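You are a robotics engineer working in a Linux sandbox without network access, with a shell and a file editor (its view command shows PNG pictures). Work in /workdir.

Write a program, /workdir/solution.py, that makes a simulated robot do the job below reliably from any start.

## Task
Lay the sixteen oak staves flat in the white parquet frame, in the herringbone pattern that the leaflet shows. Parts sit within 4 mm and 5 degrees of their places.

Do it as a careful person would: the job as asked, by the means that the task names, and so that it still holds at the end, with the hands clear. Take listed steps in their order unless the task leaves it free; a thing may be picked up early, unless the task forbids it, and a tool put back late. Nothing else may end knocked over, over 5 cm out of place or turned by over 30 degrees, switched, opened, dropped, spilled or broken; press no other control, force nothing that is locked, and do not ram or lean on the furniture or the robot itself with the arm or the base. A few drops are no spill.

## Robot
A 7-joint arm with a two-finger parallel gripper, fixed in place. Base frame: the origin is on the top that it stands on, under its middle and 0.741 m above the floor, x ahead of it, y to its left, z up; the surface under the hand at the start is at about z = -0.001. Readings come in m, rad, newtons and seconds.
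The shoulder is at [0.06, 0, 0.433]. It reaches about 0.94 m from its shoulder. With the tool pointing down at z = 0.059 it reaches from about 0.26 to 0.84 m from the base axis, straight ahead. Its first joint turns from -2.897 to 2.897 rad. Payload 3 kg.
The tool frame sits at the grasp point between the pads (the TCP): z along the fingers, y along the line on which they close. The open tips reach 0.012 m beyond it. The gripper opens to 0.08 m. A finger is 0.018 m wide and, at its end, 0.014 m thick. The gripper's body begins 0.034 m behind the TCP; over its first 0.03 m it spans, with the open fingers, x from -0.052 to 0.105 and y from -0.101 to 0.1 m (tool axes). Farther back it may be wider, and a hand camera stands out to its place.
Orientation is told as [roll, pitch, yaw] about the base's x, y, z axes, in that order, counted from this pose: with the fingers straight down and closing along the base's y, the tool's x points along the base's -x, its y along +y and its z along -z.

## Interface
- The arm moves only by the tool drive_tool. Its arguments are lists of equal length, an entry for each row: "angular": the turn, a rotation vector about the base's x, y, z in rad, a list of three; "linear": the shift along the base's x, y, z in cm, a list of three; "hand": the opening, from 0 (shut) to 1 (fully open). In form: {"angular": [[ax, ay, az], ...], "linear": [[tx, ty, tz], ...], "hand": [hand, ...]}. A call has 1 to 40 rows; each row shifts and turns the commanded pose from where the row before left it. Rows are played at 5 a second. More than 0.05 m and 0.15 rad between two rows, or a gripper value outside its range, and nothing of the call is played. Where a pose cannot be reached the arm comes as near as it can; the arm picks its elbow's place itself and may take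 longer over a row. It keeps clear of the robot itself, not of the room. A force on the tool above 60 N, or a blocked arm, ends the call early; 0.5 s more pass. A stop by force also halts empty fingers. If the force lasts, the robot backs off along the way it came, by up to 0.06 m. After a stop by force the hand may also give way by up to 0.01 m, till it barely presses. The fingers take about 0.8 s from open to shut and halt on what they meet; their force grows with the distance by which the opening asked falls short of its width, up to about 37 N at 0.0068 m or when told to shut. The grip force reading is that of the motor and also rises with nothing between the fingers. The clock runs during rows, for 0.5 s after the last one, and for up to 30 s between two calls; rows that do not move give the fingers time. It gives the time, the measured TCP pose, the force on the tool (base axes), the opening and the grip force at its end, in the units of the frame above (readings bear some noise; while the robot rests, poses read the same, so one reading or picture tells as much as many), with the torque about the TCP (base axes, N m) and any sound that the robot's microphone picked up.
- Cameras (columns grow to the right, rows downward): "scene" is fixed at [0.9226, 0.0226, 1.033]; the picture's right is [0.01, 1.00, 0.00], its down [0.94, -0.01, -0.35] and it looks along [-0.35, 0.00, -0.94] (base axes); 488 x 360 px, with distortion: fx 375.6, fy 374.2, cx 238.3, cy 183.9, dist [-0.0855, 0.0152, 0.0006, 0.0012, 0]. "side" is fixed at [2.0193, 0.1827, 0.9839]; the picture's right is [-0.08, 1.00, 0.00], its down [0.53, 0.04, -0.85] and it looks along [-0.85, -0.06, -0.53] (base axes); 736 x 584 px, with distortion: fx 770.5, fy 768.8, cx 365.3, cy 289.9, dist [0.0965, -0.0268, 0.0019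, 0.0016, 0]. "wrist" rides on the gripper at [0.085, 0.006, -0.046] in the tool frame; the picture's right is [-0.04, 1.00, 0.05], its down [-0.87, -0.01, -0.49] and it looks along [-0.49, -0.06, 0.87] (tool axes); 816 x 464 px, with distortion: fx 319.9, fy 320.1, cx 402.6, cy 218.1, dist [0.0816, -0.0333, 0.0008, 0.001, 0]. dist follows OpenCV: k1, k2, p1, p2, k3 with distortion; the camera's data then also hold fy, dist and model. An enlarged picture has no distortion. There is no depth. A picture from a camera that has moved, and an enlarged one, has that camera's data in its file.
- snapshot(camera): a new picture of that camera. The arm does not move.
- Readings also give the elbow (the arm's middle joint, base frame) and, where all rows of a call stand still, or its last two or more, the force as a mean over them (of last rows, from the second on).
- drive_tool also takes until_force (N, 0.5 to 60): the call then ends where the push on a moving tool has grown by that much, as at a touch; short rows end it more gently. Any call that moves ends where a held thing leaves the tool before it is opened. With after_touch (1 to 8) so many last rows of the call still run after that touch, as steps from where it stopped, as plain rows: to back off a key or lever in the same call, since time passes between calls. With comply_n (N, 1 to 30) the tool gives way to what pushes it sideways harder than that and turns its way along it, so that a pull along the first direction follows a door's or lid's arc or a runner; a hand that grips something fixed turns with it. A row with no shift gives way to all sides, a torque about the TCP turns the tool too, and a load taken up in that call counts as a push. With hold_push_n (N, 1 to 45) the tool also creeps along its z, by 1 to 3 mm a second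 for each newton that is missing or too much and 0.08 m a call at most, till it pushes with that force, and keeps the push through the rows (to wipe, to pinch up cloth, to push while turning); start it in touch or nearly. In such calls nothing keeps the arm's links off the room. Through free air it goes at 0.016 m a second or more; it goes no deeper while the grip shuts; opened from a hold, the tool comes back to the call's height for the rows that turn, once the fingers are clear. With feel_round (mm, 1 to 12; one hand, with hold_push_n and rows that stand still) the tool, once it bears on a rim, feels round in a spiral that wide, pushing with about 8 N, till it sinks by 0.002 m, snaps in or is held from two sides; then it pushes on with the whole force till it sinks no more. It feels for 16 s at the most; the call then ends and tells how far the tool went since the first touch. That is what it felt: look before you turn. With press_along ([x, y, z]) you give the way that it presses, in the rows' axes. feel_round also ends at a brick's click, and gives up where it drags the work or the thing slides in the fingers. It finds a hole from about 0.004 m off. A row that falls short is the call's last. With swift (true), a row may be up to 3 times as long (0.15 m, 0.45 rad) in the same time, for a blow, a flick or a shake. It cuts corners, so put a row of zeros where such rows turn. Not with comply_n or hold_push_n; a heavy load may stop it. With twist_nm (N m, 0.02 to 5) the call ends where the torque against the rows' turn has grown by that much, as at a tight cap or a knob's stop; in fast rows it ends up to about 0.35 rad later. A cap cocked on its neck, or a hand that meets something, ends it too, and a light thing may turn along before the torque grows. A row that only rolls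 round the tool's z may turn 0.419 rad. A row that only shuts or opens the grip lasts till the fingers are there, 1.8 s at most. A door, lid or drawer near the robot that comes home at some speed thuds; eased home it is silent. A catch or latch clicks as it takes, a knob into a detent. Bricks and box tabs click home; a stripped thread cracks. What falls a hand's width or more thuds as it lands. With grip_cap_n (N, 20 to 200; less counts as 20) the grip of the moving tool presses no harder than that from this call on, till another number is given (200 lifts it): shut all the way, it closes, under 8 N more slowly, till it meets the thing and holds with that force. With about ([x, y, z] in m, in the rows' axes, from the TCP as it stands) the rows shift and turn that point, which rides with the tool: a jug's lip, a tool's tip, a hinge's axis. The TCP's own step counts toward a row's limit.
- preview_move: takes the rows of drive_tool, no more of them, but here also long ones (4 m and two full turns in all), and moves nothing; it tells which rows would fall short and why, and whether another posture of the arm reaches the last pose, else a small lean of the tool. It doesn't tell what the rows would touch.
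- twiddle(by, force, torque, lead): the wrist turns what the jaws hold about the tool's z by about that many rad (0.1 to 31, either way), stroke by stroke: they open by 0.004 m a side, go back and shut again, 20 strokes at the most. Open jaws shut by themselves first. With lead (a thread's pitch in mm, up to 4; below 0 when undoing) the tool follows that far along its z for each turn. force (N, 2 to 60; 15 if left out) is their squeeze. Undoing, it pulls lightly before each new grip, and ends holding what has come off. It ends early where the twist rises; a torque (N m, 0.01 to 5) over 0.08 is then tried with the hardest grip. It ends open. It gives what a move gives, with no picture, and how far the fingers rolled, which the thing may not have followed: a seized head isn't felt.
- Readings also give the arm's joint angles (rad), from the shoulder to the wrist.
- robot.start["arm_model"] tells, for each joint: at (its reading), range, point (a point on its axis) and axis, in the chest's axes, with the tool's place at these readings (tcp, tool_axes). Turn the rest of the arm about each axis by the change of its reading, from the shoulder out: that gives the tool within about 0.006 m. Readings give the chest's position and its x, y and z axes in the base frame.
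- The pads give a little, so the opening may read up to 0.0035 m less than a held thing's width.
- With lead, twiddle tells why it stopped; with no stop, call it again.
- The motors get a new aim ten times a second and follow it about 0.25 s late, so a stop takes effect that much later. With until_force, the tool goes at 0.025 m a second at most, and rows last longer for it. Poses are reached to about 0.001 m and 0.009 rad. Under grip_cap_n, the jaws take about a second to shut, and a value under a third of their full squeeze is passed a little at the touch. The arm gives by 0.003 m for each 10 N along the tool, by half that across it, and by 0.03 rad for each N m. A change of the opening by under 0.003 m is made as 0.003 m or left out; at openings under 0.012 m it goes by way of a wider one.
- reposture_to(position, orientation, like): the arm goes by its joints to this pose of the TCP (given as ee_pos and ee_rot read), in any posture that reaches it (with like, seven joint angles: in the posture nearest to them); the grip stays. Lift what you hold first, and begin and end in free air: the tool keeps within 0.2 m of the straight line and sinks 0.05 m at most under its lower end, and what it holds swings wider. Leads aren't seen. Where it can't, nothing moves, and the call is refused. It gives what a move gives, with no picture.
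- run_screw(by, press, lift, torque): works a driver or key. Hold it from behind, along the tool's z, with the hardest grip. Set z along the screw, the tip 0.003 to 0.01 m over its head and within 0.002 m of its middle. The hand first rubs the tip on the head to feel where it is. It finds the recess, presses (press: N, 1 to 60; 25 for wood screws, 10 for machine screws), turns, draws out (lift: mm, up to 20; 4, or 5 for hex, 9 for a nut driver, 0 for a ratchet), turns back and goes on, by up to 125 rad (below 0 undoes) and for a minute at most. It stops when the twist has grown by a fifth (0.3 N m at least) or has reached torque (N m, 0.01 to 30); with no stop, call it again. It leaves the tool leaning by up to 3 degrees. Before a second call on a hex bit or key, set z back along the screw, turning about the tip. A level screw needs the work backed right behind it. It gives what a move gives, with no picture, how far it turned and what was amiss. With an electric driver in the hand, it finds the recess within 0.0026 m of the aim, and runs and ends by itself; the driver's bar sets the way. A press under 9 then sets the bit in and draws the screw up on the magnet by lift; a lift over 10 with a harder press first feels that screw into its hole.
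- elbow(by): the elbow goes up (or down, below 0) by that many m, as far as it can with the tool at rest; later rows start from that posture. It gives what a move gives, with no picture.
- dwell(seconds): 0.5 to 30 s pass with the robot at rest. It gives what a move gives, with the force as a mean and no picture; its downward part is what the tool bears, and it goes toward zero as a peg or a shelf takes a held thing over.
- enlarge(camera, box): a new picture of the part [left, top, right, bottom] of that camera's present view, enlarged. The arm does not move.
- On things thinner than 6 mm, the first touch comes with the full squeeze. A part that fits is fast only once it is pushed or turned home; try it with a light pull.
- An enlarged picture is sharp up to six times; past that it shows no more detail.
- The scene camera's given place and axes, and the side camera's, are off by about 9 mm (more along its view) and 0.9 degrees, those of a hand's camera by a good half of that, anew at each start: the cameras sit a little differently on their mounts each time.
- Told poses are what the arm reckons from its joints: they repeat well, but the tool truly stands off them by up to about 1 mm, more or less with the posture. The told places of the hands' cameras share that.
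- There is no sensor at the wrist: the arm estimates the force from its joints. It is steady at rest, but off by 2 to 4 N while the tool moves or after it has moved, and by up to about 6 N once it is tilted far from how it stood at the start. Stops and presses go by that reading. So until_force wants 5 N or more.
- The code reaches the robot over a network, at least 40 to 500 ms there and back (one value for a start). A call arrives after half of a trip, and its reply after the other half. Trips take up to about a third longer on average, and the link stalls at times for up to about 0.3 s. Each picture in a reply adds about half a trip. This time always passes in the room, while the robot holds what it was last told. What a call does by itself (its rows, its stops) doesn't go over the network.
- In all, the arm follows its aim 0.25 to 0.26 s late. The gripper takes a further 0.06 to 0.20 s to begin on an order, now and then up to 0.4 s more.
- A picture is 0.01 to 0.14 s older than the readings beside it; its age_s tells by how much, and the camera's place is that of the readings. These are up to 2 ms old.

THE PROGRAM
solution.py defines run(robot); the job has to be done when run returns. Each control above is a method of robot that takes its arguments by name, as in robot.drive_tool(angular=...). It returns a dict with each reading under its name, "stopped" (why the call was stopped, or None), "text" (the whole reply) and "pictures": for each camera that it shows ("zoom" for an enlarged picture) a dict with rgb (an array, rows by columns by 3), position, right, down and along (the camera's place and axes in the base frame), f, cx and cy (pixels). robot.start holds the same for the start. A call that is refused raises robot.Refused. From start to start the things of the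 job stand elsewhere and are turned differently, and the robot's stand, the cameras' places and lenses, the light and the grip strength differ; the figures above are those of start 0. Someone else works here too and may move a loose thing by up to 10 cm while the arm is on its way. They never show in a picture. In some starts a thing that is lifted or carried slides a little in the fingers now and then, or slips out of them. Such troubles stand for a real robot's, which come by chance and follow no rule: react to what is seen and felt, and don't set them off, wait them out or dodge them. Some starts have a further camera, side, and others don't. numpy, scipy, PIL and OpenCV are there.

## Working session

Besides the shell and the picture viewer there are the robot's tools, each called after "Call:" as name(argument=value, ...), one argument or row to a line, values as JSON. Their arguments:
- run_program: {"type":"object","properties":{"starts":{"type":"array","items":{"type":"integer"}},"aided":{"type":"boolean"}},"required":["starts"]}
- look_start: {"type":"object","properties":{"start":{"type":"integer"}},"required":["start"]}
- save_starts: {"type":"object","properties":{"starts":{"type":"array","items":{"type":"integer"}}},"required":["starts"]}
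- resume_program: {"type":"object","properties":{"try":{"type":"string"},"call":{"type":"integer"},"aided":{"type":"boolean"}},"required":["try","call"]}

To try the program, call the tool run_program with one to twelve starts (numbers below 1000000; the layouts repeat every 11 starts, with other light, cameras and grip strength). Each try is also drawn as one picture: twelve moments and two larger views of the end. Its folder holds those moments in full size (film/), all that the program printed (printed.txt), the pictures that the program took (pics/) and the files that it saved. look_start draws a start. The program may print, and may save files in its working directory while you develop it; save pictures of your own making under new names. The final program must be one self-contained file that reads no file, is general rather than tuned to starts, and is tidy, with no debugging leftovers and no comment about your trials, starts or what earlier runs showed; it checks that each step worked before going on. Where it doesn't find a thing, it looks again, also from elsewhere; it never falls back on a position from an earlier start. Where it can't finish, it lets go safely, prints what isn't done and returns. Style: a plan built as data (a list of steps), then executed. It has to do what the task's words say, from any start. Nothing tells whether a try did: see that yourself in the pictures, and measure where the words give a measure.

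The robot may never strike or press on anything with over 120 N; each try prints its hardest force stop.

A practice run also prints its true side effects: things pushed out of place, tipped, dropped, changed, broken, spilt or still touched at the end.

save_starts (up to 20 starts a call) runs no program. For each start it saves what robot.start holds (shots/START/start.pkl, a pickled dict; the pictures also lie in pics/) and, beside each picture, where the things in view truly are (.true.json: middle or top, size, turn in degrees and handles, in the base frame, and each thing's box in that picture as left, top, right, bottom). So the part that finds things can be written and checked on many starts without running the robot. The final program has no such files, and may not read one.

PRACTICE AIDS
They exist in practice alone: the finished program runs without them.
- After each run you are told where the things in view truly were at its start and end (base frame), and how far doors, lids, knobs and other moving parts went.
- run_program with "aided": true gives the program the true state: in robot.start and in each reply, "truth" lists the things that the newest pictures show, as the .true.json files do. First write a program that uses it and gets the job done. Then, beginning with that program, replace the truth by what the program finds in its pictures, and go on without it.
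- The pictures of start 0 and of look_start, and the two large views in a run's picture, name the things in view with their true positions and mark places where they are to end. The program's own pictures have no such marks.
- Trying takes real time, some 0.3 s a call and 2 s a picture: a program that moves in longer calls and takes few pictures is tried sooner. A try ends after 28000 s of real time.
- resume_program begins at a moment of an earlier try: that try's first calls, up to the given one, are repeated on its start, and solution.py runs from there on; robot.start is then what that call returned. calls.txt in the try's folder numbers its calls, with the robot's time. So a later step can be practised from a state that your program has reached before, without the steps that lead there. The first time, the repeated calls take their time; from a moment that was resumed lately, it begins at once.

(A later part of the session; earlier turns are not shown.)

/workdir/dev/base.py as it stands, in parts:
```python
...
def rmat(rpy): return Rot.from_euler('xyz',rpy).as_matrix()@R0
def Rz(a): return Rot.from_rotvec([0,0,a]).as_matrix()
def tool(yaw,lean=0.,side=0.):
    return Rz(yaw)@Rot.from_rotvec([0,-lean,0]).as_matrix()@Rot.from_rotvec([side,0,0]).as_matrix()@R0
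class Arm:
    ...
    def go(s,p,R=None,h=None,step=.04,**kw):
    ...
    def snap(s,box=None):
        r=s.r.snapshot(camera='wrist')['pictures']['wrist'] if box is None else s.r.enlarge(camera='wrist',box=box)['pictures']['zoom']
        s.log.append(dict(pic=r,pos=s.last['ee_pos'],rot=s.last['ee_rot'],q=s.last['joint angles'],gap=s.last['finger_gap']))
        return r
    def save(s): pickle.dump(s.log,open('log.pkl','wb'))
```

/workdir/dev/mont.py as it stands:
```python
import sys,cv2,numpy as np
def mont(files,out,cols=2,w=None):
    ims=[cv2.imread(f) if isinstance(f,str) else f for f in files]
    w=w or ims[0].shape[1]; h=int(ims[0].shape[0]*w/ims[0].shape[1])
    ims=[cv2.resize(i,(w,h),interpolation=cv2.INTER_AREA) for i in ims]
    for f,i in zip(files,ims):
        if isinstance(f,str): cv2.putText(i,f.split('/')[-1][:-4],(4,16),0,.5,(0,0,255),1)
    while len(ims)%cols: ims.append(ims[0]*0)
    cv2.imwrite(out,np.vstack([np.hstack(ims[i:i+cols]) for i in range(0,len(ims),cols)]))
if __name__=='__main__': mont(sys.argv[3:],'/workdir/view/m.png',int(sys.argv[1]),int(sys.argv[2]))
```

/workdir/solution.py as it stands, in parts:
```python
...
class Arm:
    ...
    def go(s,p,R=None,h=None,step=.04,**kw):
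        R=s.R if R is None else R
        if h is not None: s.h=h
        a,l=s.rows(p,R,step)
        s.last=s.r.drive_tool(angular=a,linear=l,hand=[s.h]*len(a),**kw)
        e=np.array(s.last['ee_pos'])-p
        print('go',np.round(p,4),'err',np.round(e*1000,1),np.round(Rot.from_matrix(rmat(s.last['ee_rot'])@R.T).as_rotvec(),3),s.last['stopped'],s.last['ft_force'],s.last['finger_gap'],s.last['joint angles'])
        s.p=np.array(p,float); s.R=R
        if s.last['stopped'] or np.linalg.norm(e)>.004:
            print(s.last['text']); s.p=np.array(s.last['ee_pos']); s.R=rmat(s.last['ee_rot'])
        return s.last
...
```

View /workdir/view/m.png

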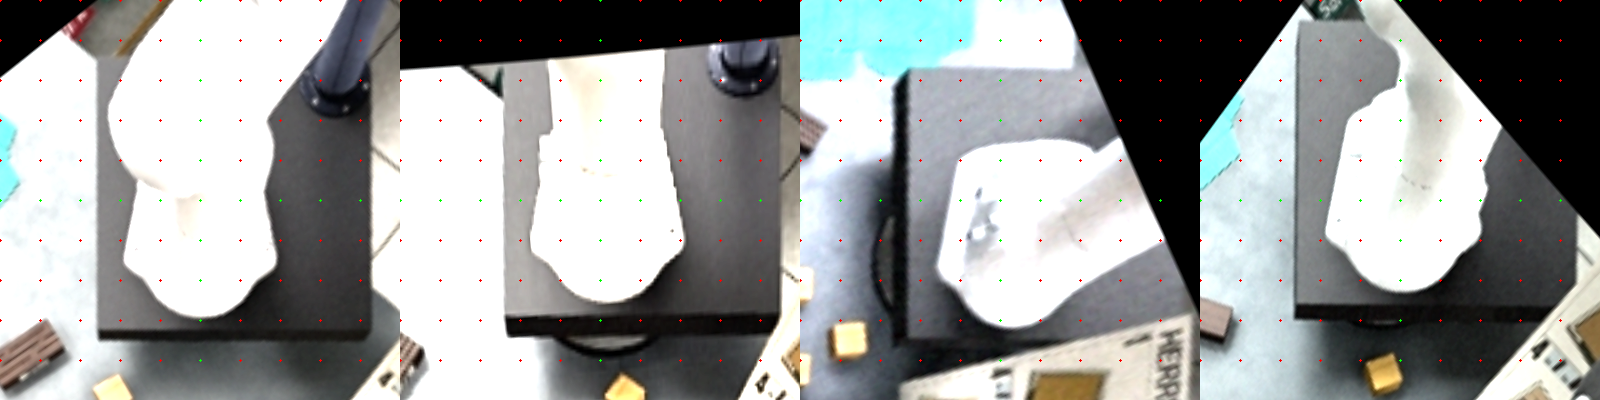

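```bash
cd /workdir && python3 - <<'EOF'
import pickle,numpy as np,sys
sys.path.insert(0,'dev')
from base import *
for s in range(20):
    d=pickle.load(open(f'shots/{s}/start.pkl','rb')); p=d['pictures']['wrist']; R=rmat(d['ee_rot'])
    print(s,np.round((p['position']-d['ee_pos'])@R,3),np.round(p['along']@R,2),np.round(p['right']@R,2),p['f'],p['cx'],p['cy'],p['dist'][:2],p['model'],list(d['pictures']))
EOF
cat dev/base.py > solution.py; cat >> solution.py <<'EOF'
def run(robot):
    a=Arm(robot)
    fr=[t for t in robot.start['truth'] if 'frame' in t['name']][0]
    c=np.array(fr['centre']); c[2]=0; y=np.radians(fr['yaw'])
    F=Rz(y)
    def look(target,yaw,lean,dist):
        R=tool(yaw,lean); al=R@[-.42,0,.907]
        a.go(target-dist*al-R@[.085,0,-.046],R); a.go(a.p); a.snap()
    a.go([a.p[0],a.p[1],.42])
    a.go([.42,0,.45],tool(0,-.35)); a.snap()
    look(c+F@[-.28,.03,0],y-np.pi/2,-.55,.42)
    look(c,y-np.pi/2,-.3,.27)
    look(c+F@[.28,.05,0],y-np.pi/2,-.3,.40)
    look(c+F@[.28,.05,0],y,0,.42)
    look(c,y,0,.28)
    look(c,y+np.pi/2,0,.28)
    look(c+F@[0,.22,.1],y+np.pi/2,.35,.33)
    look(c+F@[-.28,.03,0],y+np.pi*.8,0,.40)
    look(c,y+np.pi*.9,-.1,.28)
    a.log.append(robot.start['truth'])
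    a.save()
EOF
```

```text
0 [ 0.086  0.005 -0.047] [-0.49 -0.06  0.87] [-0.04  1.    0.05] 319.9 402.6 218.1 [ 0.0816 -0.0333] radial ['scene', 'wrist', 'side']
1 [ 0.09  -0.005 -0.048] [-0.53  0.03  0.84] [-0.05  1.   -0.06] 245.1 389.6 234.3 [ 0.0901 -0.0169] radial ['scene', 'wrist', 'side']
2 [ 0.094  0.005 -0.048] [-0.61  0.05  0.79] [ 0.05  1.   -0.02] 281.6 408.2 239.4 [ 0.0638 -0.019 ] radial ['scene', 'wrist', 'side']
3 [ 0.089  0.002 -0.044] [-0.54 -0.06  0.84] [-0.07  1.    0.03] 245.9 396.4 238.7 [ 0.1    -0.0112] radial ['scene', 'wrist', 'side']
4 [ 0.096 -0.006 -0.049] [-0.52 -0.04  0.85] [0.02 1.   0.06] 333.7 432.5 236.5 [ 0.0443 -0.0302] radial ['scene', 'wrist', 'side']
5 [ 0.091 -0.006 -0.044] [-0.62  0.02  0.79] [-0.07  0.99 -0.08] 266.4 413.4 225.8 [ 0.0843 -0.0259] radial ['scene', 'wrist', 'side']
6 [ 0.091 -0.002 -0.044] [-0.57  0.05  0.82] [-0.04  0.99 -0.1 ] 293.6 383.5 231.9 [ 0.0931 -0.031 ] radial ['scene', 'wrist', 'side']
7 [ 0.091  0.005 -0.047] [-0.51 -0.04  0.86] [-0.1   0.99 -0.02] 242.8 397.5 223.9 [ 0.1    -0.0101] radial ['scene', 'wrist', 'side']
8 [ 0.086  0.003 -0.043] [-0.59  0.04  0.8 ] [-0.    1.   -0.05] 304.0 414.2 229.6 [ 0.0537 -0.0226] radial ['scene', 'wrist', 'side']
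9 [ 0.093 -0.004 -0.044] [-0.54  0.07  0.84] [ 0.04  1.   -0.05] 292.5 411.1 237.2 [ 0.0938 -0.0178] radial ['scene', 'wrist', 'side']
10 [ 0.087 -0.003 -0.046] [-0.51 -0.03  0.86] [-0.07  1.   -0.  ] 303.9 389.9 226.5 [ 0.073  -0.0327] radial ['scene', 'wrist', 'side']
11 [ 0.094  0.004 -0.048] [-0.57 -0.06  0.82] [-0.01  1.    0.07] 310.6 427.3 227.9 [ 0.0683 -0.0253] radial ['scene', 'wrist', 'side']
12 [ 0.089  0.003 -0.046] [-0.5   0.03  0.86] [-0.06  1.   -0.07] 318.8 392.5 226.5 [ 0.0975 -0.0454] radial ['scene', 'wrist', 'side']
13 [ 0.086  0.005 -0.043] [-0.58  0.05  0.82] [0.09 1.   0.01] 281.8 411.9 228.5 [ 0.0922 -0.0264] radial ['scene', 'wrist', 'side']
14 [ 0.09  -0.001 -0.047] [-0.56 -0.02  0.83] [0.02 1.   0.04] 266.1 407.3 222.8 [ 0.0861 -0.0251] radial ['scene', 'wrist', 'side']
15 [ 0.088 -0.003 -0.043] [-0.49  0.02  0.87] [0.08 1.   0.02] 283.6 417.3 233.6 [ 0.0886 -0.0315] radial ['scene', 'wrist', 'side']
16 [ 0.084 -0.004 -0.044] [-0.61  0.    0.79] [-0.06  1.   -0.05] 280.5 417.6 236.5 [ 0.0525 -0.0032] radial ['scene', 'wrist', 'side']
17 [ 0.087 -0.    -0.044] [-0.5  -0.03  0.87] [0.07 1.   0.07] 243.8 410.9 231.3 [ 0.0854 -0.0049] radial ['scene', 'wrist', 'side']
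18 [ 0.085 -0.003 -0.047] [-0.63 -0.04  0.77] [0.04 1.   0.09] 301.1 403.6 240.7 [ 0.0488 -0.0046] radial ['scene', 'wrist', 'side']
19 [ 0.089  0.    -0.046] [-0.61 -0.01  0.8 ] [0.07 1.   0.06] 294.6 401.4 224.9 [ 0.0481 -0.0209] radial ['scene', 'wrist', 'side']
```

Call:
run_program(
  starts=[1],
  aided=true,
)

```text
start 1: the program ran to its end; ended at 37 s after 30 calls; force stops 0; side effects: none; picture: runs/006_start1/film.png
truly, at the start (base frame, m): parquet frame middle [0.475, 0.141, 0.01], turned 51.0 degrees; short pale stave middle [0.3, -0.068, 0.009], turned 160.0 degrees; square pale stave middle [0.532, 0.417, 0.009], turned 144.0 degrees; long dark stave middle [0.69, 0.211, 0.009], turned 147.0 degrees; long dark stave middle [0.763, 0.266, 0.009], turned 126.0 degrees; long dark stave middle [0.82, 0.335, 0.009], turned 133.0 degrees; short dark stave middle [0.658, 0.349, 0.009], turned 140.0 degrees; square dark stave middle [0.171, 0.139, 0.009], turned 106.0 degrees; square pale stave middle [0.592, 0.49, 0.009], turned 147.0 degrees; short pale stave middle [0.223, -0.139, 0.009], turned 139.0 degrees; long pale stave middle [0.461, -0.082, 0.009], turned 147.0 degrees; long pale stave middle [0.408, -0.122, 0.009], turned 141.0 degrees; long pale stave middle [0.357, -0.177, 0.009], turned 122.0 degrees; long pale stave middle [0.346, -0.005, 0.009], turned 150.0 degrees; square dark stave middle [0.17, -0.05, 0.009], turned 144.0 degrees; short dark stave middle [0.707, 0.406, 0.009], turned 126.0 degrees
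truly, at the end (base frame, m): parquet frame middle [0.475, 0.141, 0.01], turned 51.0 degrees; short pale stave middle [0.3, -0.068, 0.009], turned 160.0 degrees; square pale stave middle [0.532, 0.417, 0.009], turned 144.0 degrees; long dark stave middle [0.69, 0.211, 0.009], turned 147.0 degrees; long dark stave middle [0.763, 0.266, 0.009], turned 126.0 degrees; long dark stave middle [0.82, 0.335, 0.009], turned 133.0 degrees; short dark stave middle [0.658, 0.349, 0.009], turned 140.0 degrees; square dark stave middle [0.171, 0.139, 0.009], turned 106.0 degrees; square pale stave middle [0.592, 0.49, 0.009], turned 147.0 degrees; short pale stave middle [0.223, -0.139, 0.009], turned 139.0 degrees; long pale stave middle [0.461, -0.082, 0.009], turned 147.0 degrees; long pale stave middle [0.408, -0.122, 0.009], turned 141.0 degrees; long pale stave middle [0.357, -0.177, 0.009], turned 122.0 degrees; long pale stave middle [0.346, -0.005, 0.009], turned 150.0 degrees; square dark stave middle [0.17, -0.05, 0.009], turned 144.0 degrees; short dark stave middle [0.707, 0.406, 0.009], turned 126.0 degrees
  0.3333] err [ 0.1  0.3 -0. ] [0.    0.    0.001] None [-0.3, 1.7, 1.4] 0.08 [-0.382, -0.23, -0.073, 2.56, 0.106, 1.351, 0.18]
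go [0.4996 0.1211 0.1984] err [-0.5  0.3 -0.6] [-0.003  0.002  0.001] None [1.3, 0.8, -0.1] 0.08 [-0.021, 0.26, 0.23, 2.407, 0.269, 0.693, 0.661]
go [0.4996 0.1211 0.1984] err [ 0.4  0.4 -0.4] [ 0.001 -0.002  0.001] None [1.5, 0.9, -0.1] 0.08 [-0.023, 0.26, 0.23, 2.407, 0.272, 0.689, 0.658]
go [0.6235 0.3811 0.3272] err [ 0.   0.4 -0.3] [-0.003 -0.001  0.   ] None [0.3, -0.1, 0.5] 0.08 [0.295, 0.586, 0.291, 1.524, 0.131, 1.159, 1.169]
go [0.6235 0.3811 0.3272] err [-0.3  0.1 -0.2] [ 0.001 -0.002  0.001] None [0.3, 0.1, 1.0] 0.08 [0.293, 0.583, 0.293, 1.531, 0.134, 1.152, 1.166]
go [0.5548 0.319  0.3349] err [ 0.8 -0.4 -0.8] [0.    0.    0.002] None [0.5, 0.5, -0.2] 0.08 [0.086, 0.262, 0.508, 2.028, -0.162, 0.89, -0.209]
go [0.5548 0.319  0.3349] err [ 0.8 -0.  -0.8] [ 0.001  0.002 -0.002] None [0.6, 0.3, -0.3] 0.08 [0.087, 0.264, 0.508, 2.026, -0.162, 0.892, -0.206]
go [0.4545 0.1157 0.208 ] err [ 0.5 -0.8 -0.5] [ 0.002  0.001 -0.002] None [0.7, 0.6, 0.9] 0.08 [-0.12, 0.082, 0.387, 2.691, -0.079, 0.374, -0.55]
go [0.4545 0.1157 0.208 ] err [ 0.5 -0.5 -0.5] [ 0.     0.    -0.002] None [0.5, 0.6, 1.1] 0.08 [-0.119, 0.082, 0.386, 2.69, -0.084, 0.377, -0.545]
go [0.5003 0.1205 0.208 ] err [ 0.4 -0.3 -0.3] [ 0.002 -0.003  0.003] None [1.7, -0.4, 0.3] 0.08 [-0.293, 0.201, 0.522, 2.541, -0.237, 0.433, -2.03]
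go [0.5003 0.1205 0.208 ] err [ 0.3 -0.3 -0.3] [ 0.002 -0.004  0.   ] None [1.7, -0.4, 0.4] 0.08 [-0.291, 0.199, 0.522, 2.543, -0.236, 0.433, -2.026]
go [0.4107 0.1931 0.3196] err [ 0.6 -0.4 -0.3] [-0.003 -0.003  0.002] None [0.3, 0.2, -0.3] 0.08 [-0.323, -0.229, 0.714, 2.553, 0.532, 1.016, -2.44]
go [0.4107 0.1931 0.3196] err [ 0.6 -0.4 -0.3] [-0.002  0.     0.001] None [0.3, 0.3, -0.6] 0.08 [-0.321, -0.225, 0.71, 2.552, 0.531, 1.019, -2.438]
go [ 0.3556 -0.0362  0.3168] err [ 0.6 -0.6 -0.8] [ 0.008 -0.005  0.004] None [0.5, 0.3, -0.5] 0.08 [-0.281, -0.637, 0.192, 2.986, 0.169, 0.787, -3.655]
go [ 0.3556 -0.0362  0.3168] err [ 0.7 -0.5 -0.8] [ 0.003 -0.002 -0.002] None [0.5, 0.4, -0.6] 0.08 [-0.284, -0.637, 0.195, 2.985, 0.168, 0.787, -3.646]
go [0.4848 0.1474 0.2102] err [ 0.2 -1.2 -0.4] [-0.004 -0.     0.001] None [0.5, 1.4, 0.4] 0.08 [0.056, 0.143, 0.257, 2.63, -0.052, 0.279, -3.362]
go [0.4848 0.1474 0.2102] err [ 0.  -1.1 -0.3] [-0.001 -0.002  0.001] None [0.5, 1.3, 0.0] 0.08 [0.052, 0.141, 0.262, 2.632, -0.045, 0.274, -3.367]
```

```bash
cd /workdir && sed -i "s/        print('go'/        if 0: print('go'/; s/print(s.last\['text'\]); s.p=/print(s.last['stopped']); s.p=/" solution.py && python3 dev/mont.py 3 640 runs/006_start1/pics/00[1-9]*.png runs/006_start1/pics/0[1-9]*.png
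```

```text
(no output)
```

View /workdir/view/m.png

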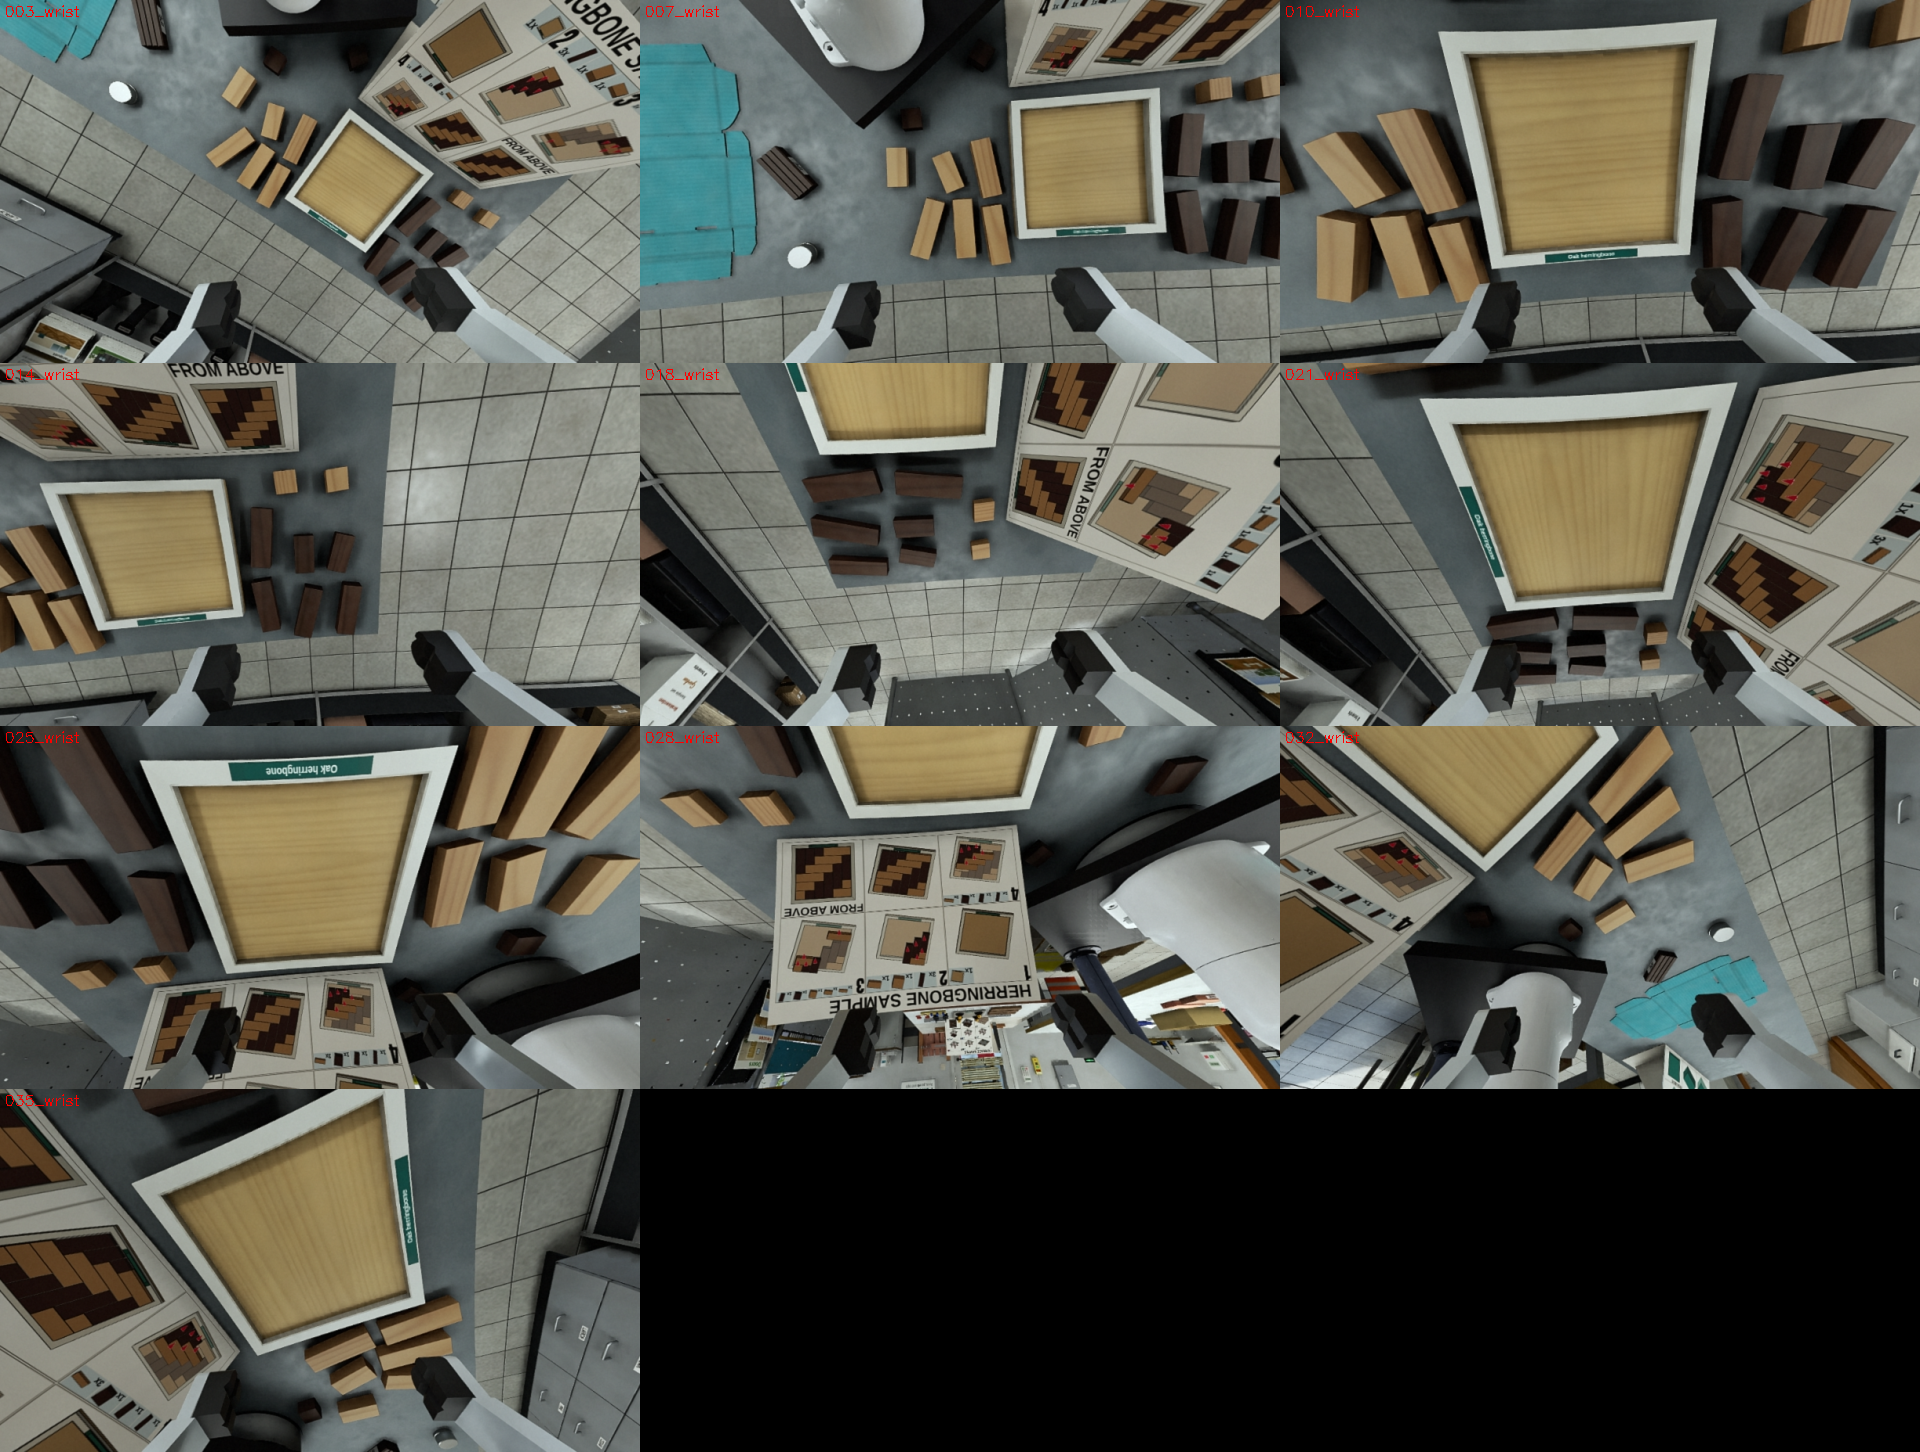

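Call:
run_program(
  starts=[11,2,3,4,5,6,7,8,9,10],
  aided=true,
)

```text
start 11: the program ran to its end; ended at 41 s after 30 calls; force stops 0; side effects: none; picture: runs/007_start11/film.png
truly, at the start (base frame, m): parquet frame middle [0.51, 0.067, 0.01], turned 50.0 degrees; short pale stave middle [0.293, -0.107, 0.01], turned 131.0 degrees; square pale stave middle [0.223, -0.038, 0.01], turned 132.0 degrees; long dark stave middle [0.57, 0.234, 0.01], turned 142.0 degrees; long dark stave middle [0.802, 0.146, 0.01], turned 136.0 degrees; long dark stave middle [0.844, 0.215, 0.01], turned 155.0 degrees; short dark stave middle [0.39, -0.211, 0.01], turned -55.0 degrees; square dark stave middle [0.582, 0.4, 0.01], turned 144.0 degrees; square pale stave middle [0.171, -0.076, 0.01], turned 137.0 degrees; short pale stave middle [0.232, -0.161, 0.01], turned 99.0 degrees; long pale stave middle [0.448, -0.182, 0.01], turned 110.0 degrees; long pale stave middle [0.696, 0.253, 0.01], turned -30.0 degrees; long pale stave middle [0.724, 0.122, 0.01], turned -68.0 degrees; long pale stave middle [0.334, -0.013, 0.01], turned 127.0 degrees; square dark stave middle [0.657, 0.457, 0.01], turned 154.0 degrees; short dark stave middle [0.701, 0.338, 0.01], turned 148.0 degrees
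truly, at the end (base frame, m): parquet frame middle [0.51, 0.067, 0.01], turned 50.0 degrees; short pale stave middle [0.293, -0.107, 0.01], turned 131.0 degrees; square pale stave middle [0.223, -0.038, 0.01], turned 132.0 degrees; long dark stave middle [0.57, 0.234, 0.01], turned 142.0 degrees; long dark stave middle [0.802, 0.146, 0.01], turned 136.0 degrees; long dark stave middle [0.844, 0.215, 0.01], turned 155.0 degrees; short dark stave middle [0.39, -0.211, 0.01], turned -55.0 degrees; square dark stave middle [0.582, 0.4, 0.01], turned 144.0 degrees; square pale stave middle [0.171, -0.076, 0.01], turned 137.0 degrees; short pale stave middle [0.232, -0.161, 0.01], turned 99.0 degrees; long pale stave middle [0.448, -0.182, 0.01], turned 110.0 degrees; long pale stave middle [0.696, 0.253, 0.01], turned -30.0 degrees; long pale stave middle [0.724, 0.122, 0.01], turned -68.0 degrees; long pale stave middle [0.334, -0.013, 0.01], turned 127.0 degrees; square dark stave middle [0.657, 0.457, 0.01], turned 154.0 degrees; short dark stave middle [0.701, 0.338, 0.01], turned 148.0 degrees

start 2: the program ran to its end; ended at 36 s after 30 calls; force stops 0; side effects: none; picture: runs/007_start2/film.png
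truly, at the start (base frame, m): parquet frame middle [0.526, 0.134, 0.003], turned 52.0 degrees; short pale stave middle [0.328, -0.059, 0.002], turned 144.0 degrees; square pale stave middle [0.243, 0.127, 0.002], turned 159.0 degrees; long dark stave middle [0.26, -0.206, 0.002], turned 130.0 degrees; long dark stave middle [0.353, 0.029, 0.002], turned 129.0 degrees; long dark stave middle [0.743, 0.431, 0.002], turned 129.0 degrees; short dark stave middle [0.744, 0.281, 0.002], turned -26.0 degrees; square dark stave middle [0.533, 0.429, 0.002], turned 130.0 degrees; square pale stave middle [0.195, -0.113, 0.002], turned 119.0 degrees; short pale stave middle [0.273, -0.113, 0.002], turned 129.0 degrees; long pale stave middle [0.472, -0.103, 0.002], turned 153.0 degrees; long pale stave middle [0.432, -0.152, 0.002], turned 152.0 degrees; long pale stave middle [0.674, 0.381, 0.002], turned -24.0 degrees; long pale stave middle [0.699, 0.239, 0.002], turned 154.0 degrees; square dark stave middle [0.558, 0.498, 0.002], turned 127.0 degrees; short dark stave middle [0.824, 0.332, 0.002], turned 126.0 degrees
truly, at the end (base frame, m): parquet frame middle [0.526, 0.134, 0.003], turned 52.0 degrees; short pale stave middle [0.328, -0.059, 0.002], turned 144.0 degrees; square pale stave middle [0.243, 0.127, 0.002], turned 159.0 degrees; long dark stave middle [0.26, -0.206, 0.002], turned 130.0 degrees; long dark stave middle [0.353, 0.029, 0.002], turned 129.0 degrees; long dark stave middle [0.743, 0.431, 0.002], turned 129.0 degrees; short dark stave middle [0.744, 0.281, 0.002], turned -26.0 degrees; square dark stave middle [0.533, 0.429, 0.002], turned 130.0 degrees; square pale stave middle [0.195, -0.113, 0.002], turned 119.0 degrees; short pale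 stave middle [0.273, -0.113, 0.002], turned 129.0 degrees; long pale stave middle [0.472, -0.103, 0.002], turned 153.0 degrees; long pale stave middle [0.432, -0.152, 0.002], turned 152.0 degrees; long pale stave middle [0.674, 0.381, 0.002], turned -24.0 degrees; long pale stave middle [0.699, 0.239, 0.002], turned 154.0 degrees; square dark stave middle [0.558, 0.498, 0.002], turned 127.0 degrees; short dark stave middle [0.824, 0.332, 0.002], turned 126.0 degrees

start 3: the program ran to its end; ended at 38 s after 30 calls; force stops 0; side effects: none; picture: runs/007_start3/film.png
truly, at the start (base frame, m): parquet frame middle [0.525, 0.119, 0.003], turned 47.0 degrees; short pale stave middle [0.299, -0.06, 0.002], turned 134.0 degrees; square pale stave middle [0.554, 0.544, 0.002], turned 154.0 degrees; long dark stave middle [0.714, 0.196, 0.002], turned 133.0 degrees; long dark stave middle [0.458, -0.1, 0.002], turned -40.0 degrees; long dark stave middle [0.814, 0.318, 0.002], turned 106.0 degrees; short dark stave middle [0.664, 0.347, 0.002], turned 117.0 degrees; square dark stave middle [0.17, -0.054, 0.002], turned 153.0 degrees; square pale stave middle [0.624, 0.276, 0.002], turned 115.0 degrees; short pale stave middle [0.242, -0.144, 0.002], turned 151.0 degrees; long pale stave middle [0.284, 0.089, 0.002], turned -62.0 degrees; long pale stave middle [0.56, 0.356, 0.002], turned 134.0 degrees; long pale stave middle [0.345, -0.227, 0.002], turned 156.0 degrees; long pale stave middle [0.767, 0.231, 0.002], turned 140.0 degrees; square dark stave middle [0.222, 0.032, 0.002], turned 89.0 degrees; short dark stave middle [0.712, 0.422, 0.002], turned 125.0 degrees
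truly, at the end (base frame, m): parquet frame middle [0.525, 0.119, 0.003], turned 47.0 degrees; short pale stave middle [0.299, -0.06, 0.002], turned 134.0 degrees; square pale stave middle [0.554, 0.544, 0.002], turned 154.0 degrees; long dark stave middle [0.714, 0.196, 0.002], turned 133.0 degrees; long dark stave middle [0.458, -0.1, 0.002], turned -40.0 degrees; long dark stave middle [0.814, 0.318, 0.002], turned 106.0 degrees; short dark stave middle [0.664, 0.347, 0.002], turned 117.0 degrees; square dark stave middle [0.17, -0.054, 0.002], turned 153.0 degrees; square pale stave middle [0.624, 0.276, 0.002], turned 115.0 degrees; short pale stave middle [0.242, -0.144, 0.002], turned 151.0 degrees; long pale stave middle [0.284, 0.089, 0.002], turned -62.0 degrees; long pale stave middle [0.56, 0.356, 0.002], turned 134.0 degrees; long pale stave middle [0.345, -0.227, 0.002], turned 156.0 degrees; long pale stave middle [0.767, 0.231, 0.002], turned 140.0 degrees; square dark stave middle [0.222, 0.032, 0.002], turned 89.0 degrees; short dark stave middle [0.712, 0.422, 0.002], turned 125.0 degrees

start 4: the program ran to its end; ended at 33 s after 30 calls; force stops 0; side effects: none; picture: runs/007_start4/film.png
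truly, at the start (base frame, m): parquet frame middle [0.522, 0.12, 0.007], turned 44.0 degrees; short pale stave middle [0.761, 0.368, 0.006], turned 127.0 degrees; square pale stave middle [0.628, 0.429, 0.006], turned 111.0 degrees; long dark stave middle [0.305, -0.253, 0.006], turned 118.0 degrees; long dark stave middle [0.825, 0.203, 0.006], turned 134.0 degrees; long dark stave middle [0.85, 0.262, 0.006], turned 136.0 degrees; short dark stave middle [0.712, 0.3, 0.006], turned 102.0 degrees; square dark stave middle [0.271, 0.076, 0.006], turned 162.0 degrees; square pale stave middle [0.183, 0.0, 0.006], turned 110.0 degrees; short pale stave middle [0.268, -0.121, 0.006], turned 132.0 degrees; long pale stave middle [0.442, -0.117, 0.006], turned 121.0 degrees; long pale stave middle [0.399, -0.16, 0.006], turned 127.0 degrees; long pale stave middle [0.74, 0.158, 0.006], turned 119.0 degrees; long pale stave middle [0.607, 0.321, 0.006], turned -28.0 degrees; square dark stave middle [0.664, 0.364, 0.006], turned 122.0 degrees; short dark stave middle [0.319, -0.076, 0.006], turned 122.0 degrees
truly, at the end (base frame, m): parquet frame middle [0.522, 0.12, 0.007], turned 44.0 degrees; short pale stave middle [0.761, 0.368, 0.006], turned 127.0 degrees; square pale stave middle [0.628, 0.429, 0.006], turned 111.0 degrees; long dark stave middle [0.305, -0.253, 0.006], turned 118.0 degrees; long dark stave middle [0.825, 0.203, 0.006], turned 134.0 degrees; long dark stave middle [0.85, 0.262, 0.006], turned 136.0 degrees; short dark stave middle [0.712, 0.3, 0.006], turned 102.0 degrees; square dark stave middle [0.271, 0.076, 0.006], turned 162.0 degrees; square pale stave middle [0.183, 0.0, 0.006], turned 110.0 degrees; short pale stave middle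 [0.268, -0.121, 0.006], turned 132.0 degrees; long pale stave middle [0.442, -0.117, 0.006], turned 121.0 degrees; long pale stave middle [0.399, -0.16, 0.006], turned 127.0 degrees; long pale stave middle [0.74, 0.158, 0.006], turned 119.0 degrees; long pale stave middle [0.607, 0.321, 0.006], turned -28.0 degrees; square dark stave middle [0.664, 0.364, 0.006], turned 122.0 degrees; short dark stave middle [0.319, -0.076, 0.006], turned 122.0 degrees

start 5: the program ran to its end; ended at 34 s after 30 calls; force stops 0; side effects: none; picture: runs/007_start5/film.png
truly, at the start (base frame, m): parquet frame middle [0.414, -0.203, 0.004], turned 2.0 degrees; short pale stave middle [0.148, -0.239, 0.003], turned 97.0 degrees; square pale stave middle [0.184, -0.004, 0.003], turned 120.0 degrees; long dark stave middle [0.771, -0.353, 0.003], turned -91.0 degrees; long dark stave middle [0.693, -0.243, 0.003], turned 92.0 degrees; long dark stave middle [0.036, -0.389, 0.003], turned 80.0 degrees; short dark stave middle [0.045, -0.268, 0.003], turned 83.0 degrees; square dark stave middle [0.056, -0.144, 0.003], turned 80.0 degrees; square pale stave middle [0.695, -0.115, 0.003], turned 77.0 degrees; short pale stave middle [0.681, -0.37, 0.003], turned 104.0 degrees; long pale stave middle [0.228, -0.386, 0.003], turned 89.0 degrees; long pale stave middle [0.14, -0.385, 0.003], turned 76.0 degrees; long pale stave middle [0.605, -0.38, 0.003], turned -84.0 degrees; long pale stave middle [0.206, -0.205, 0.003], turned 99.0 degrees; square dark stave middle [0.776, -0.069, 0.003], turned 83.0 degrees; short dark stave middle [0.764, -0.2, 0.003], turned 81.0 degrees
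truly, at the end (base frame, m): parquet frame middle [0.414, -0.203, 0.004], turned 2.0 degrees; short pale stave middle [0.148, -0.239, 0.003], turned 97.0 degrees; square pale stave middle [0.184, -0.004, 0.003], turned 120.0 degrees; long dark stave middle [0.771, -0.353, 0.003], turned -91.0 degrees; long dark stave middle [0.693, -0.243, 0.003], turned 92.0 degrees; long dark stave middle [0.036, -0.389, 0.003], turned 80.0 degrees; short dark stave middle [0.045, -0.268, 0.003], turned 83.0 degrees; square dark stave middle [0.056, -0.144, 0.003], turned 80.0 degrees; square pale stave middle [0.695, -0.115, 0.003], turned 77.0 degrees; short pale stave middle [0.681, -0.37, 0.003], turned 104.0 degrees; long pale stave middle [0.228, -0.386, 0.003], turned 89.0 degrees; long pale stave middle [0.14, -0.385, 0.003], turned 76.0 degrees; long pale stave middle [0.605, -0.38, 0.003], turned -84.0 degrees; long pale stave middle [0.206, -0.205, 0.003], turned 99.0 degrees; square dark stave middle [0.776, -0.069, 0.003], turned 83.0 degrees; short dark stave middle [0.764, -0.2, 0.003], turned 81.0 degrees

start 6: the program ran to its end; ended at 42 s after 30 calls; force stops 0; side effects: none; picture: runs/007_start6/film.png
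truly, at the start (base frame, m): parquet frame middle [0.463, 0.108, 0.01], turned 48.0 degrees; short pale stave middle [0.309, -0.107, 0.009], turned 140.0 degrees; square pale stave middle [0.582, 0.401, 0.009], turned 166.0 degrees; long dark stave middle [0.296, 0.012, 0.009], turned -47.0 degrees; long dark stave middle [0.802, 0.195, 0.009], turned 140.0 degrees; long dark stave middle [0.391, -0.195, 0.009], turned 127.0 degrees; short dark stave middle [0.324, -0.262, 0.009], turned -39.0 degrees; square dark stave middle [0.209, 0.02, 0.009], turned 147.0 degrees; square pale stave middle [0.586, 0.49, 0.009], turned 112.0 degrees; short pale stave middle [0.253, -0.194, 0.009], turned 133.0 degrees; long pale stave middle [0.75, 0.154, 0.009], turned 134.0 degrees; long pale stave middle [0.554, 0.283, 0.009], turned -43.0 degrees; long pale stave middle [0.651, 0.295, 0.009], turned -45.0 degrees; long pale stave middle [0.437, -0.133, 0.009], turned -45.0 degrees; square dark stave middle [0.171, -0.085, 0.009], turned 131.0 degrees; short dark stave middle [0.728, 0.36, 0.009], turned 128.0 degrees
truly, at the end (base frame, m): parquet frame middle [0.463, 0.108, 0.01], turned 48.0 degrees; short pale stave middle [0.309, -0.107, 0.009], turned 140.0 degrees; square pale stave middle [0.582, 0.401, 0.009], turned 166.0 degrees; long dark stave middle [0.296, 0.012, 0.009], turned -47.0 degrees; long dark stave middle [0.802, 0.195, 0.009], turned 140.0 degrees; long dark stave middle [0.391, -0.195, 0.009], turned 127.0 degrees; short dark stave middle [0.324, -0.262, 0.009], turned -39.0 degrees; square dark stave middle [0.209, 0.02, 0.009], turned 147.0 degrees; square pale stave middle [0.586, 0.49, 0.009], turned 112.0 degrees; short pale stave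 middle [0.253, -0.194, 0.009], turned 133.0 degrees; long pale stave middle [0.75, 0.154, 0.009], turned 134.0 degrees; long pale stave middle [0.554, 0.283, 0.009], turned -43.0 degrees; long pale stave middle [0.651, 0.295, 0.009], turned -45.0 degrees; long pale stave middle [0.437, -0.133, 0.009], turned -45.0 degrees; square dark stave middle [0.171, -0.085, 0.009], turned 131.0 degrees; short dark stave middle [0.728, 0.36, 0.009], turned 128.0 degrees

start 7: the program ran to its end; ended at 43 s after 30 calls; force stops 0; side effects: none; picture: runs/007_start7/film.png
truly, at the start (base frame, m): parquet frame middle [0.459, 0.179, 0.005], turned 58.0 degrees; short pale stave middle [0.28, -0.013, 0.004], turned 130.0 degrees; square pale stave middle [0.211, 0.111, 0.004], turned 149.0 degrees; long dark stave middle [0.309, 0.075, 0.004], turned 144.0 degrees; long dark stave middle [0.261, -0.192, 0.004], turned 133.0 degrees; long dark stave middle [0.693, 0.238, 0.004], turned -57.0 degrees; short dark stave middle [0.615, 0.408, 0.004], turned 157.0 degrees; square dark stave middle [0.506, 0.529, 0.004], turned 144.0 degrees; square pale stave middle [0.536, 0.473, 0.004], turned 134.0 degrees; short pale stave middle [0.283, -0.105, 0.004], turned 124.0 degrees; long pale stave middle [0.426, -0.039, 0.004], turned 129.0 degrees; long pale stave middle [0.381, -0.094, 0.004], turned 131.0 degrees; long pale stave middle [0.739, 0.341, 0.004], turned 123.0 degrees; long pale stave middle [0.788, 0.397, 0.004], turned -64.0 degrees; square dark stave middle [0.19, -0.058, 0.004], turned 140.0 degrees; short dark stave middle [0.679, 0.457, 0.004], turned 167.0 degrees
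truly, at the end (base frame, m): parquet frame middle [0.459, 0.179, 0.005], turned 58.0 degrees; short pale stave middle [0.28, -0.013, 0.004], turned 130.0 degrees; square pale stave middle [0.211, 0.111, 0.004], turned 149.0 degrees; long dark stave middle [0.309, 0.075, 0.004], turned 144.0 degrees; long dark stave middle [0.261, -0.192, 0.004], turned 133.0 degrees; long dark stave middle [0.693, 0.238, 0.004], turned -57.0 degrees; short dark stave middle [0.615, 0.408, 0.004], turned 157.0 degrees; square dark stave middle [0.506, 0.529, 0.004], turned 144.0 degrees; square pale stave middle [0.536, 0.473, 0.004], turned 134.0 degrees; short pale stave middle [0.283, -0.105, 0.004], turned 124.0 degrees; long pale stave middle [0.426, -0.039, 0.004], turned 129.0 degrees; long pale stave middle [0.381, -0.094, 0.004], turned 131.0 degrees; long pale stave middle [0.739, 0.341, 0.004], turned 123.0 degrees; long pale stave middle [0.788, 0.397, 0.004], turned -64.0 degrees; square dark stave middle [0.19, -0.058, 0.004], turned 140.0 degrees; short dark stave middle [0.679, 0.457, 0.004], turned 167.0 degrees

start 8: the program ran to its end; ended at 32 s after 30 calls; force stops 0; side effects: none; picture: runs/007_start8/film.png
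truly, at the start (base frame, m): parquet frame middle [0.417, -0.249, 0.006], turned -2.0 degrees; short pale stave middle [0.157, -0.253, 0.005], turned 87.0 degrees; square pale stave middle [0.627, -0.134, 0.005], turned 96.0 degrees; long dark stave middle [0.233, -0.177, 0.005], turned 83.0 degrees; long dark stave middle [0.648, -0.426, 0.005], turned 85.0 degrees; long dark stave middle [0.025, -0.369, 0.005], turned -97.0 degrees; short dark stave middle [0.128, -0.359, 0.005], turned -101.0 degrees; square dark stave middle [0.227, -0.286, 0.005], turned 68.0 degrees; square pale stave middle [0.115, -0.155, 0.005], turned 96.0 degrees; short pale stave middle [0.04, -0.25, 0.005], turned 90.0 degrees; long pale stave middle [0.21, -0.389, 0.005], turned 79.0 degrees; long pale stave middle [0.679, -0.281, 0.005], turned -113.0 degrees; long pale stave middle [0.737, -0.417, 0.005], turned -63.0 degrees; long pale stave middle [0.591, -0.435, 0.005], turned 86.0 degrees; square dark stave middle [0.712, -0.158, 0.005], turned 63.0 degrees; short dark stave middle [0.766, -0.293, 0.005], turned 73.0 degrees
truly, at the end (base frame, m): parquet frame middle [0.417, -0.249, 0.006], turned -2.0 degrees; short pale stave middle [0.157, -0.253, 0.005], turned 87.0 degrees; square pale stave middle [0.627, -0.134, 0.005], turned 96.0 degrees; long dark stave middle [0.233, -0.177, 0.005], turned 83.0 degrees; long dark stave middle [0.648, -0.426, 0.005], turned 85.0 degrees; long dark stave middle [0.025, -0.369, 0.005], turned -97.0 degrees; short dark stave middle [0.128, -0.359, 0.005], turned -101.0 degrees; square dark stave middle [0.227, -0.286, 0.005], turned 68.0 degrees; square pale stave middle [0.115, -0.155, 0.005], turned 96.0 degrees; short pale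 stave middle [0.04, -0.25, 0.005], turned 90.0 degrees; long pale stave middle [0.21, -0.389, 0.005], turned 79.0 degrees; long pale stave middle [0.679, -0.281, 0.005], turned -113.0 degrees; long pale stave middle [0.737, -0.417, 0.005], turned -63.0 degrees; long pale stave middle [0.591, -0.435, 0.005], turned 86.0 degrees; square dark stave middle [0.712, -0.158, 0.005], turned 63.0 degrees; short dark stave middle [0.766, -0.293, 0.005], turned 73.0 degrees

start 9: the program ran to its end; ended at 50 s after 30 calls; force stops 0; side effects: none; picture: runs/007_start9/film.png
truly, at the start (base frame, m): parquet frame middle [0.496, 0.107, 0.004], turned 52.0 degrees; short pale stave middle [0.325, -0.099, 0.003], turned 149.0 degrees; square pale stave middle [0.237, -0.071, 0.003], turned 141.0 degrees; long dark stave middle [0.277, 0.022, 0.003], turned 143.0 degrees; long dark stave middle [0.75, 0.243, 0.003], turned 127.0 degrees; long dark stave middle [0.712, 0.17, 0.003], turned -32.0 degrees; short dark stave middle [0.649, 0.315, 0.003], turned 121.0 degrees; square dark stave middle [0.583, 0.389, 0.003], turned 151.0 degrees; square pale stave middle [0.18, 0.023, 0.003], turned 143.0 degrees; short pale stave middle [0.248, -0.175, 0.003], turned 153.0 degrees; long pale stave middle [0.465, -0.126, 0.003], turned 143.0 degrees; long pale stave middle [0.408, -0.202, 0.003], turned 144.0 degrees; long pale stave middle [0.353, -0.276, 0.003], turned 159.0 degrees; long pale stave middle [0.831, 0.283, 0.003], turned -46.0 degrees; square dark stave middle [0.593, 0.48, 0.003], turned 154.0 degrees; short dark stave middle [0.724, 0.407, 0.003], turned 136.0 degrees
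truly, at the end (base frame, m): parquet frame middle [0.496, 0.107, 0.004], turned 52.0 degrees; short pale stave middle [0.325, -0.099, 0.003], turned 149.0 degrees; square pale stave middle [0.237, -0.071, 0.003], turned 141.0 degrees; long dark stave middle [0.277, 0.022, 0.003], turned 143.0 degrees; long dark stave middle [0.75, 0.243, 0.003], turned 127.0 degrees; long dark stave middle [0.712, 0.17, 0.003], turned -32.0 degrees; short dark stave middle [0.649, 0.315, 0.003], turned 121.0 degrees; square dark stave middle [0.583, 0.389, 0.003], turned 151.0 degrees; square pale stave middle [0.18, 0.023, 0.003], turned 143.0 degrees; short pale stave middle [0.248, -0.175, 0.003], turned 153.0 degrees; long pale stave middle [0.465, -0.126, 0.003], turned 143.0 degrees; long pale stave middle [0.408, -0.202, 0.003], turned 144.0 degrees; long pale stave middle [0.353, -0.276, 0.003], turned 159.0 degrees; long pale stave middle [0.831, 0.283, 0.003], turned -46.0 degrees; square dark stave middle [0.593, 0.48, 0.003], turned 154.0 degrees; short dark stave middle [0.724, 0.407, 0.003], turned 136.0 degrees

start 10: the program ran to its end; ended at 33 s after 30 calls; force stops 0; side effects: none; picture: runs/007_start10/film.png
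truly, at the start (base frame, m): parquet frame middle [0.494, 0.127, 0.009], turned 45.0 degrees; short pale stave middle [0.256, -0.115, 0.008], turned 115.0 degrees; square pale stave middle [0.615, 0.44, 0.008], turned 141.0 degrees; long dark stave middle [0.723, 0.158, 0.008], turned 148.0 degrees; long dark stave middle [0.765, 0.22, 0.008], turned 131.0 degrees; long dark stave middle [0.817, 0.291, 0.008], turned 138.0 degrees; short dark stave middle [0.666, 0.327, 0.008], turned 139.0 degrees; square dark stave middle [0.552, 0.412, 0.008], turned 159.0 degrees; square pale stave middle [0.21, -0.033, 0.008], turned 120.0 degrees; short pale stave middle [0.729, 0.391, 0.008], turned 144.0 degrees; long pale stave middle [0.427, -0.089, 0.008], turned 132.0 degrees; long pale stave middle [0.359, -0.158, 0.008], turned 140.0 degrees; long pale stave middle [0.309, -0.254, 0.008], turned 134.0 degrees; long pale stave middle [0.342, 0.009, 0.008], turned 135.0 degrees; square dark stave middle [0.192, 0.028, 0.008], turned 111.0 degrees; short dark stave middle [0.301, -0.054, 0.008], turned 145.0 degrees
truly, at the end (base frame, m): parquet frame middle [0.494, 0.127, 0.009], turned 45.0 degrees; short pale stave middle [0.256, -0.115, 0.008], turned 115.0 degrees; square pale stave middle [0.615, 0.44, 0.008], turned 141.0 degrees; long dark stave middle [0.723, 0.158, 0.008], turned 148.0 degrees; long dark stave middle [0.765, 0.22, 0.008], turned 131.0 degrees; long dark stave middle [0.817, 0.291, 0.008], turned 138.0 degrees; short dark stave middle [0.666, 0.327, 0.008], turned 139.0 degrees; square dark stave middle [0.552, 0.412, 0.008], turned 159.0 degrees; square pale stave middle [0.21, -0.033, 0.008], turned 120.0 degrees; short pale stave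 middle [0.729, 0.391, 0.008], turned 144.0 degrees; long pale stave middle [0.427, -0.089, 0.008], turned 132.0 degrees; long pale stave middle [0.359, -0.158, 0.008], turned 140.0 degrees; long pale stave middle [0.309, -0.254, 0.008], turned 134.0 degrees; long pale stave middle [0.342, 0.009, 0.008], turned 135.0 degrees; square dark stave middle [0.192, 0.028, 0.008], turned 111.0 degrees; short dark stave middle [0.301, -0.054, 0.008], turned 145.0 degrees
```

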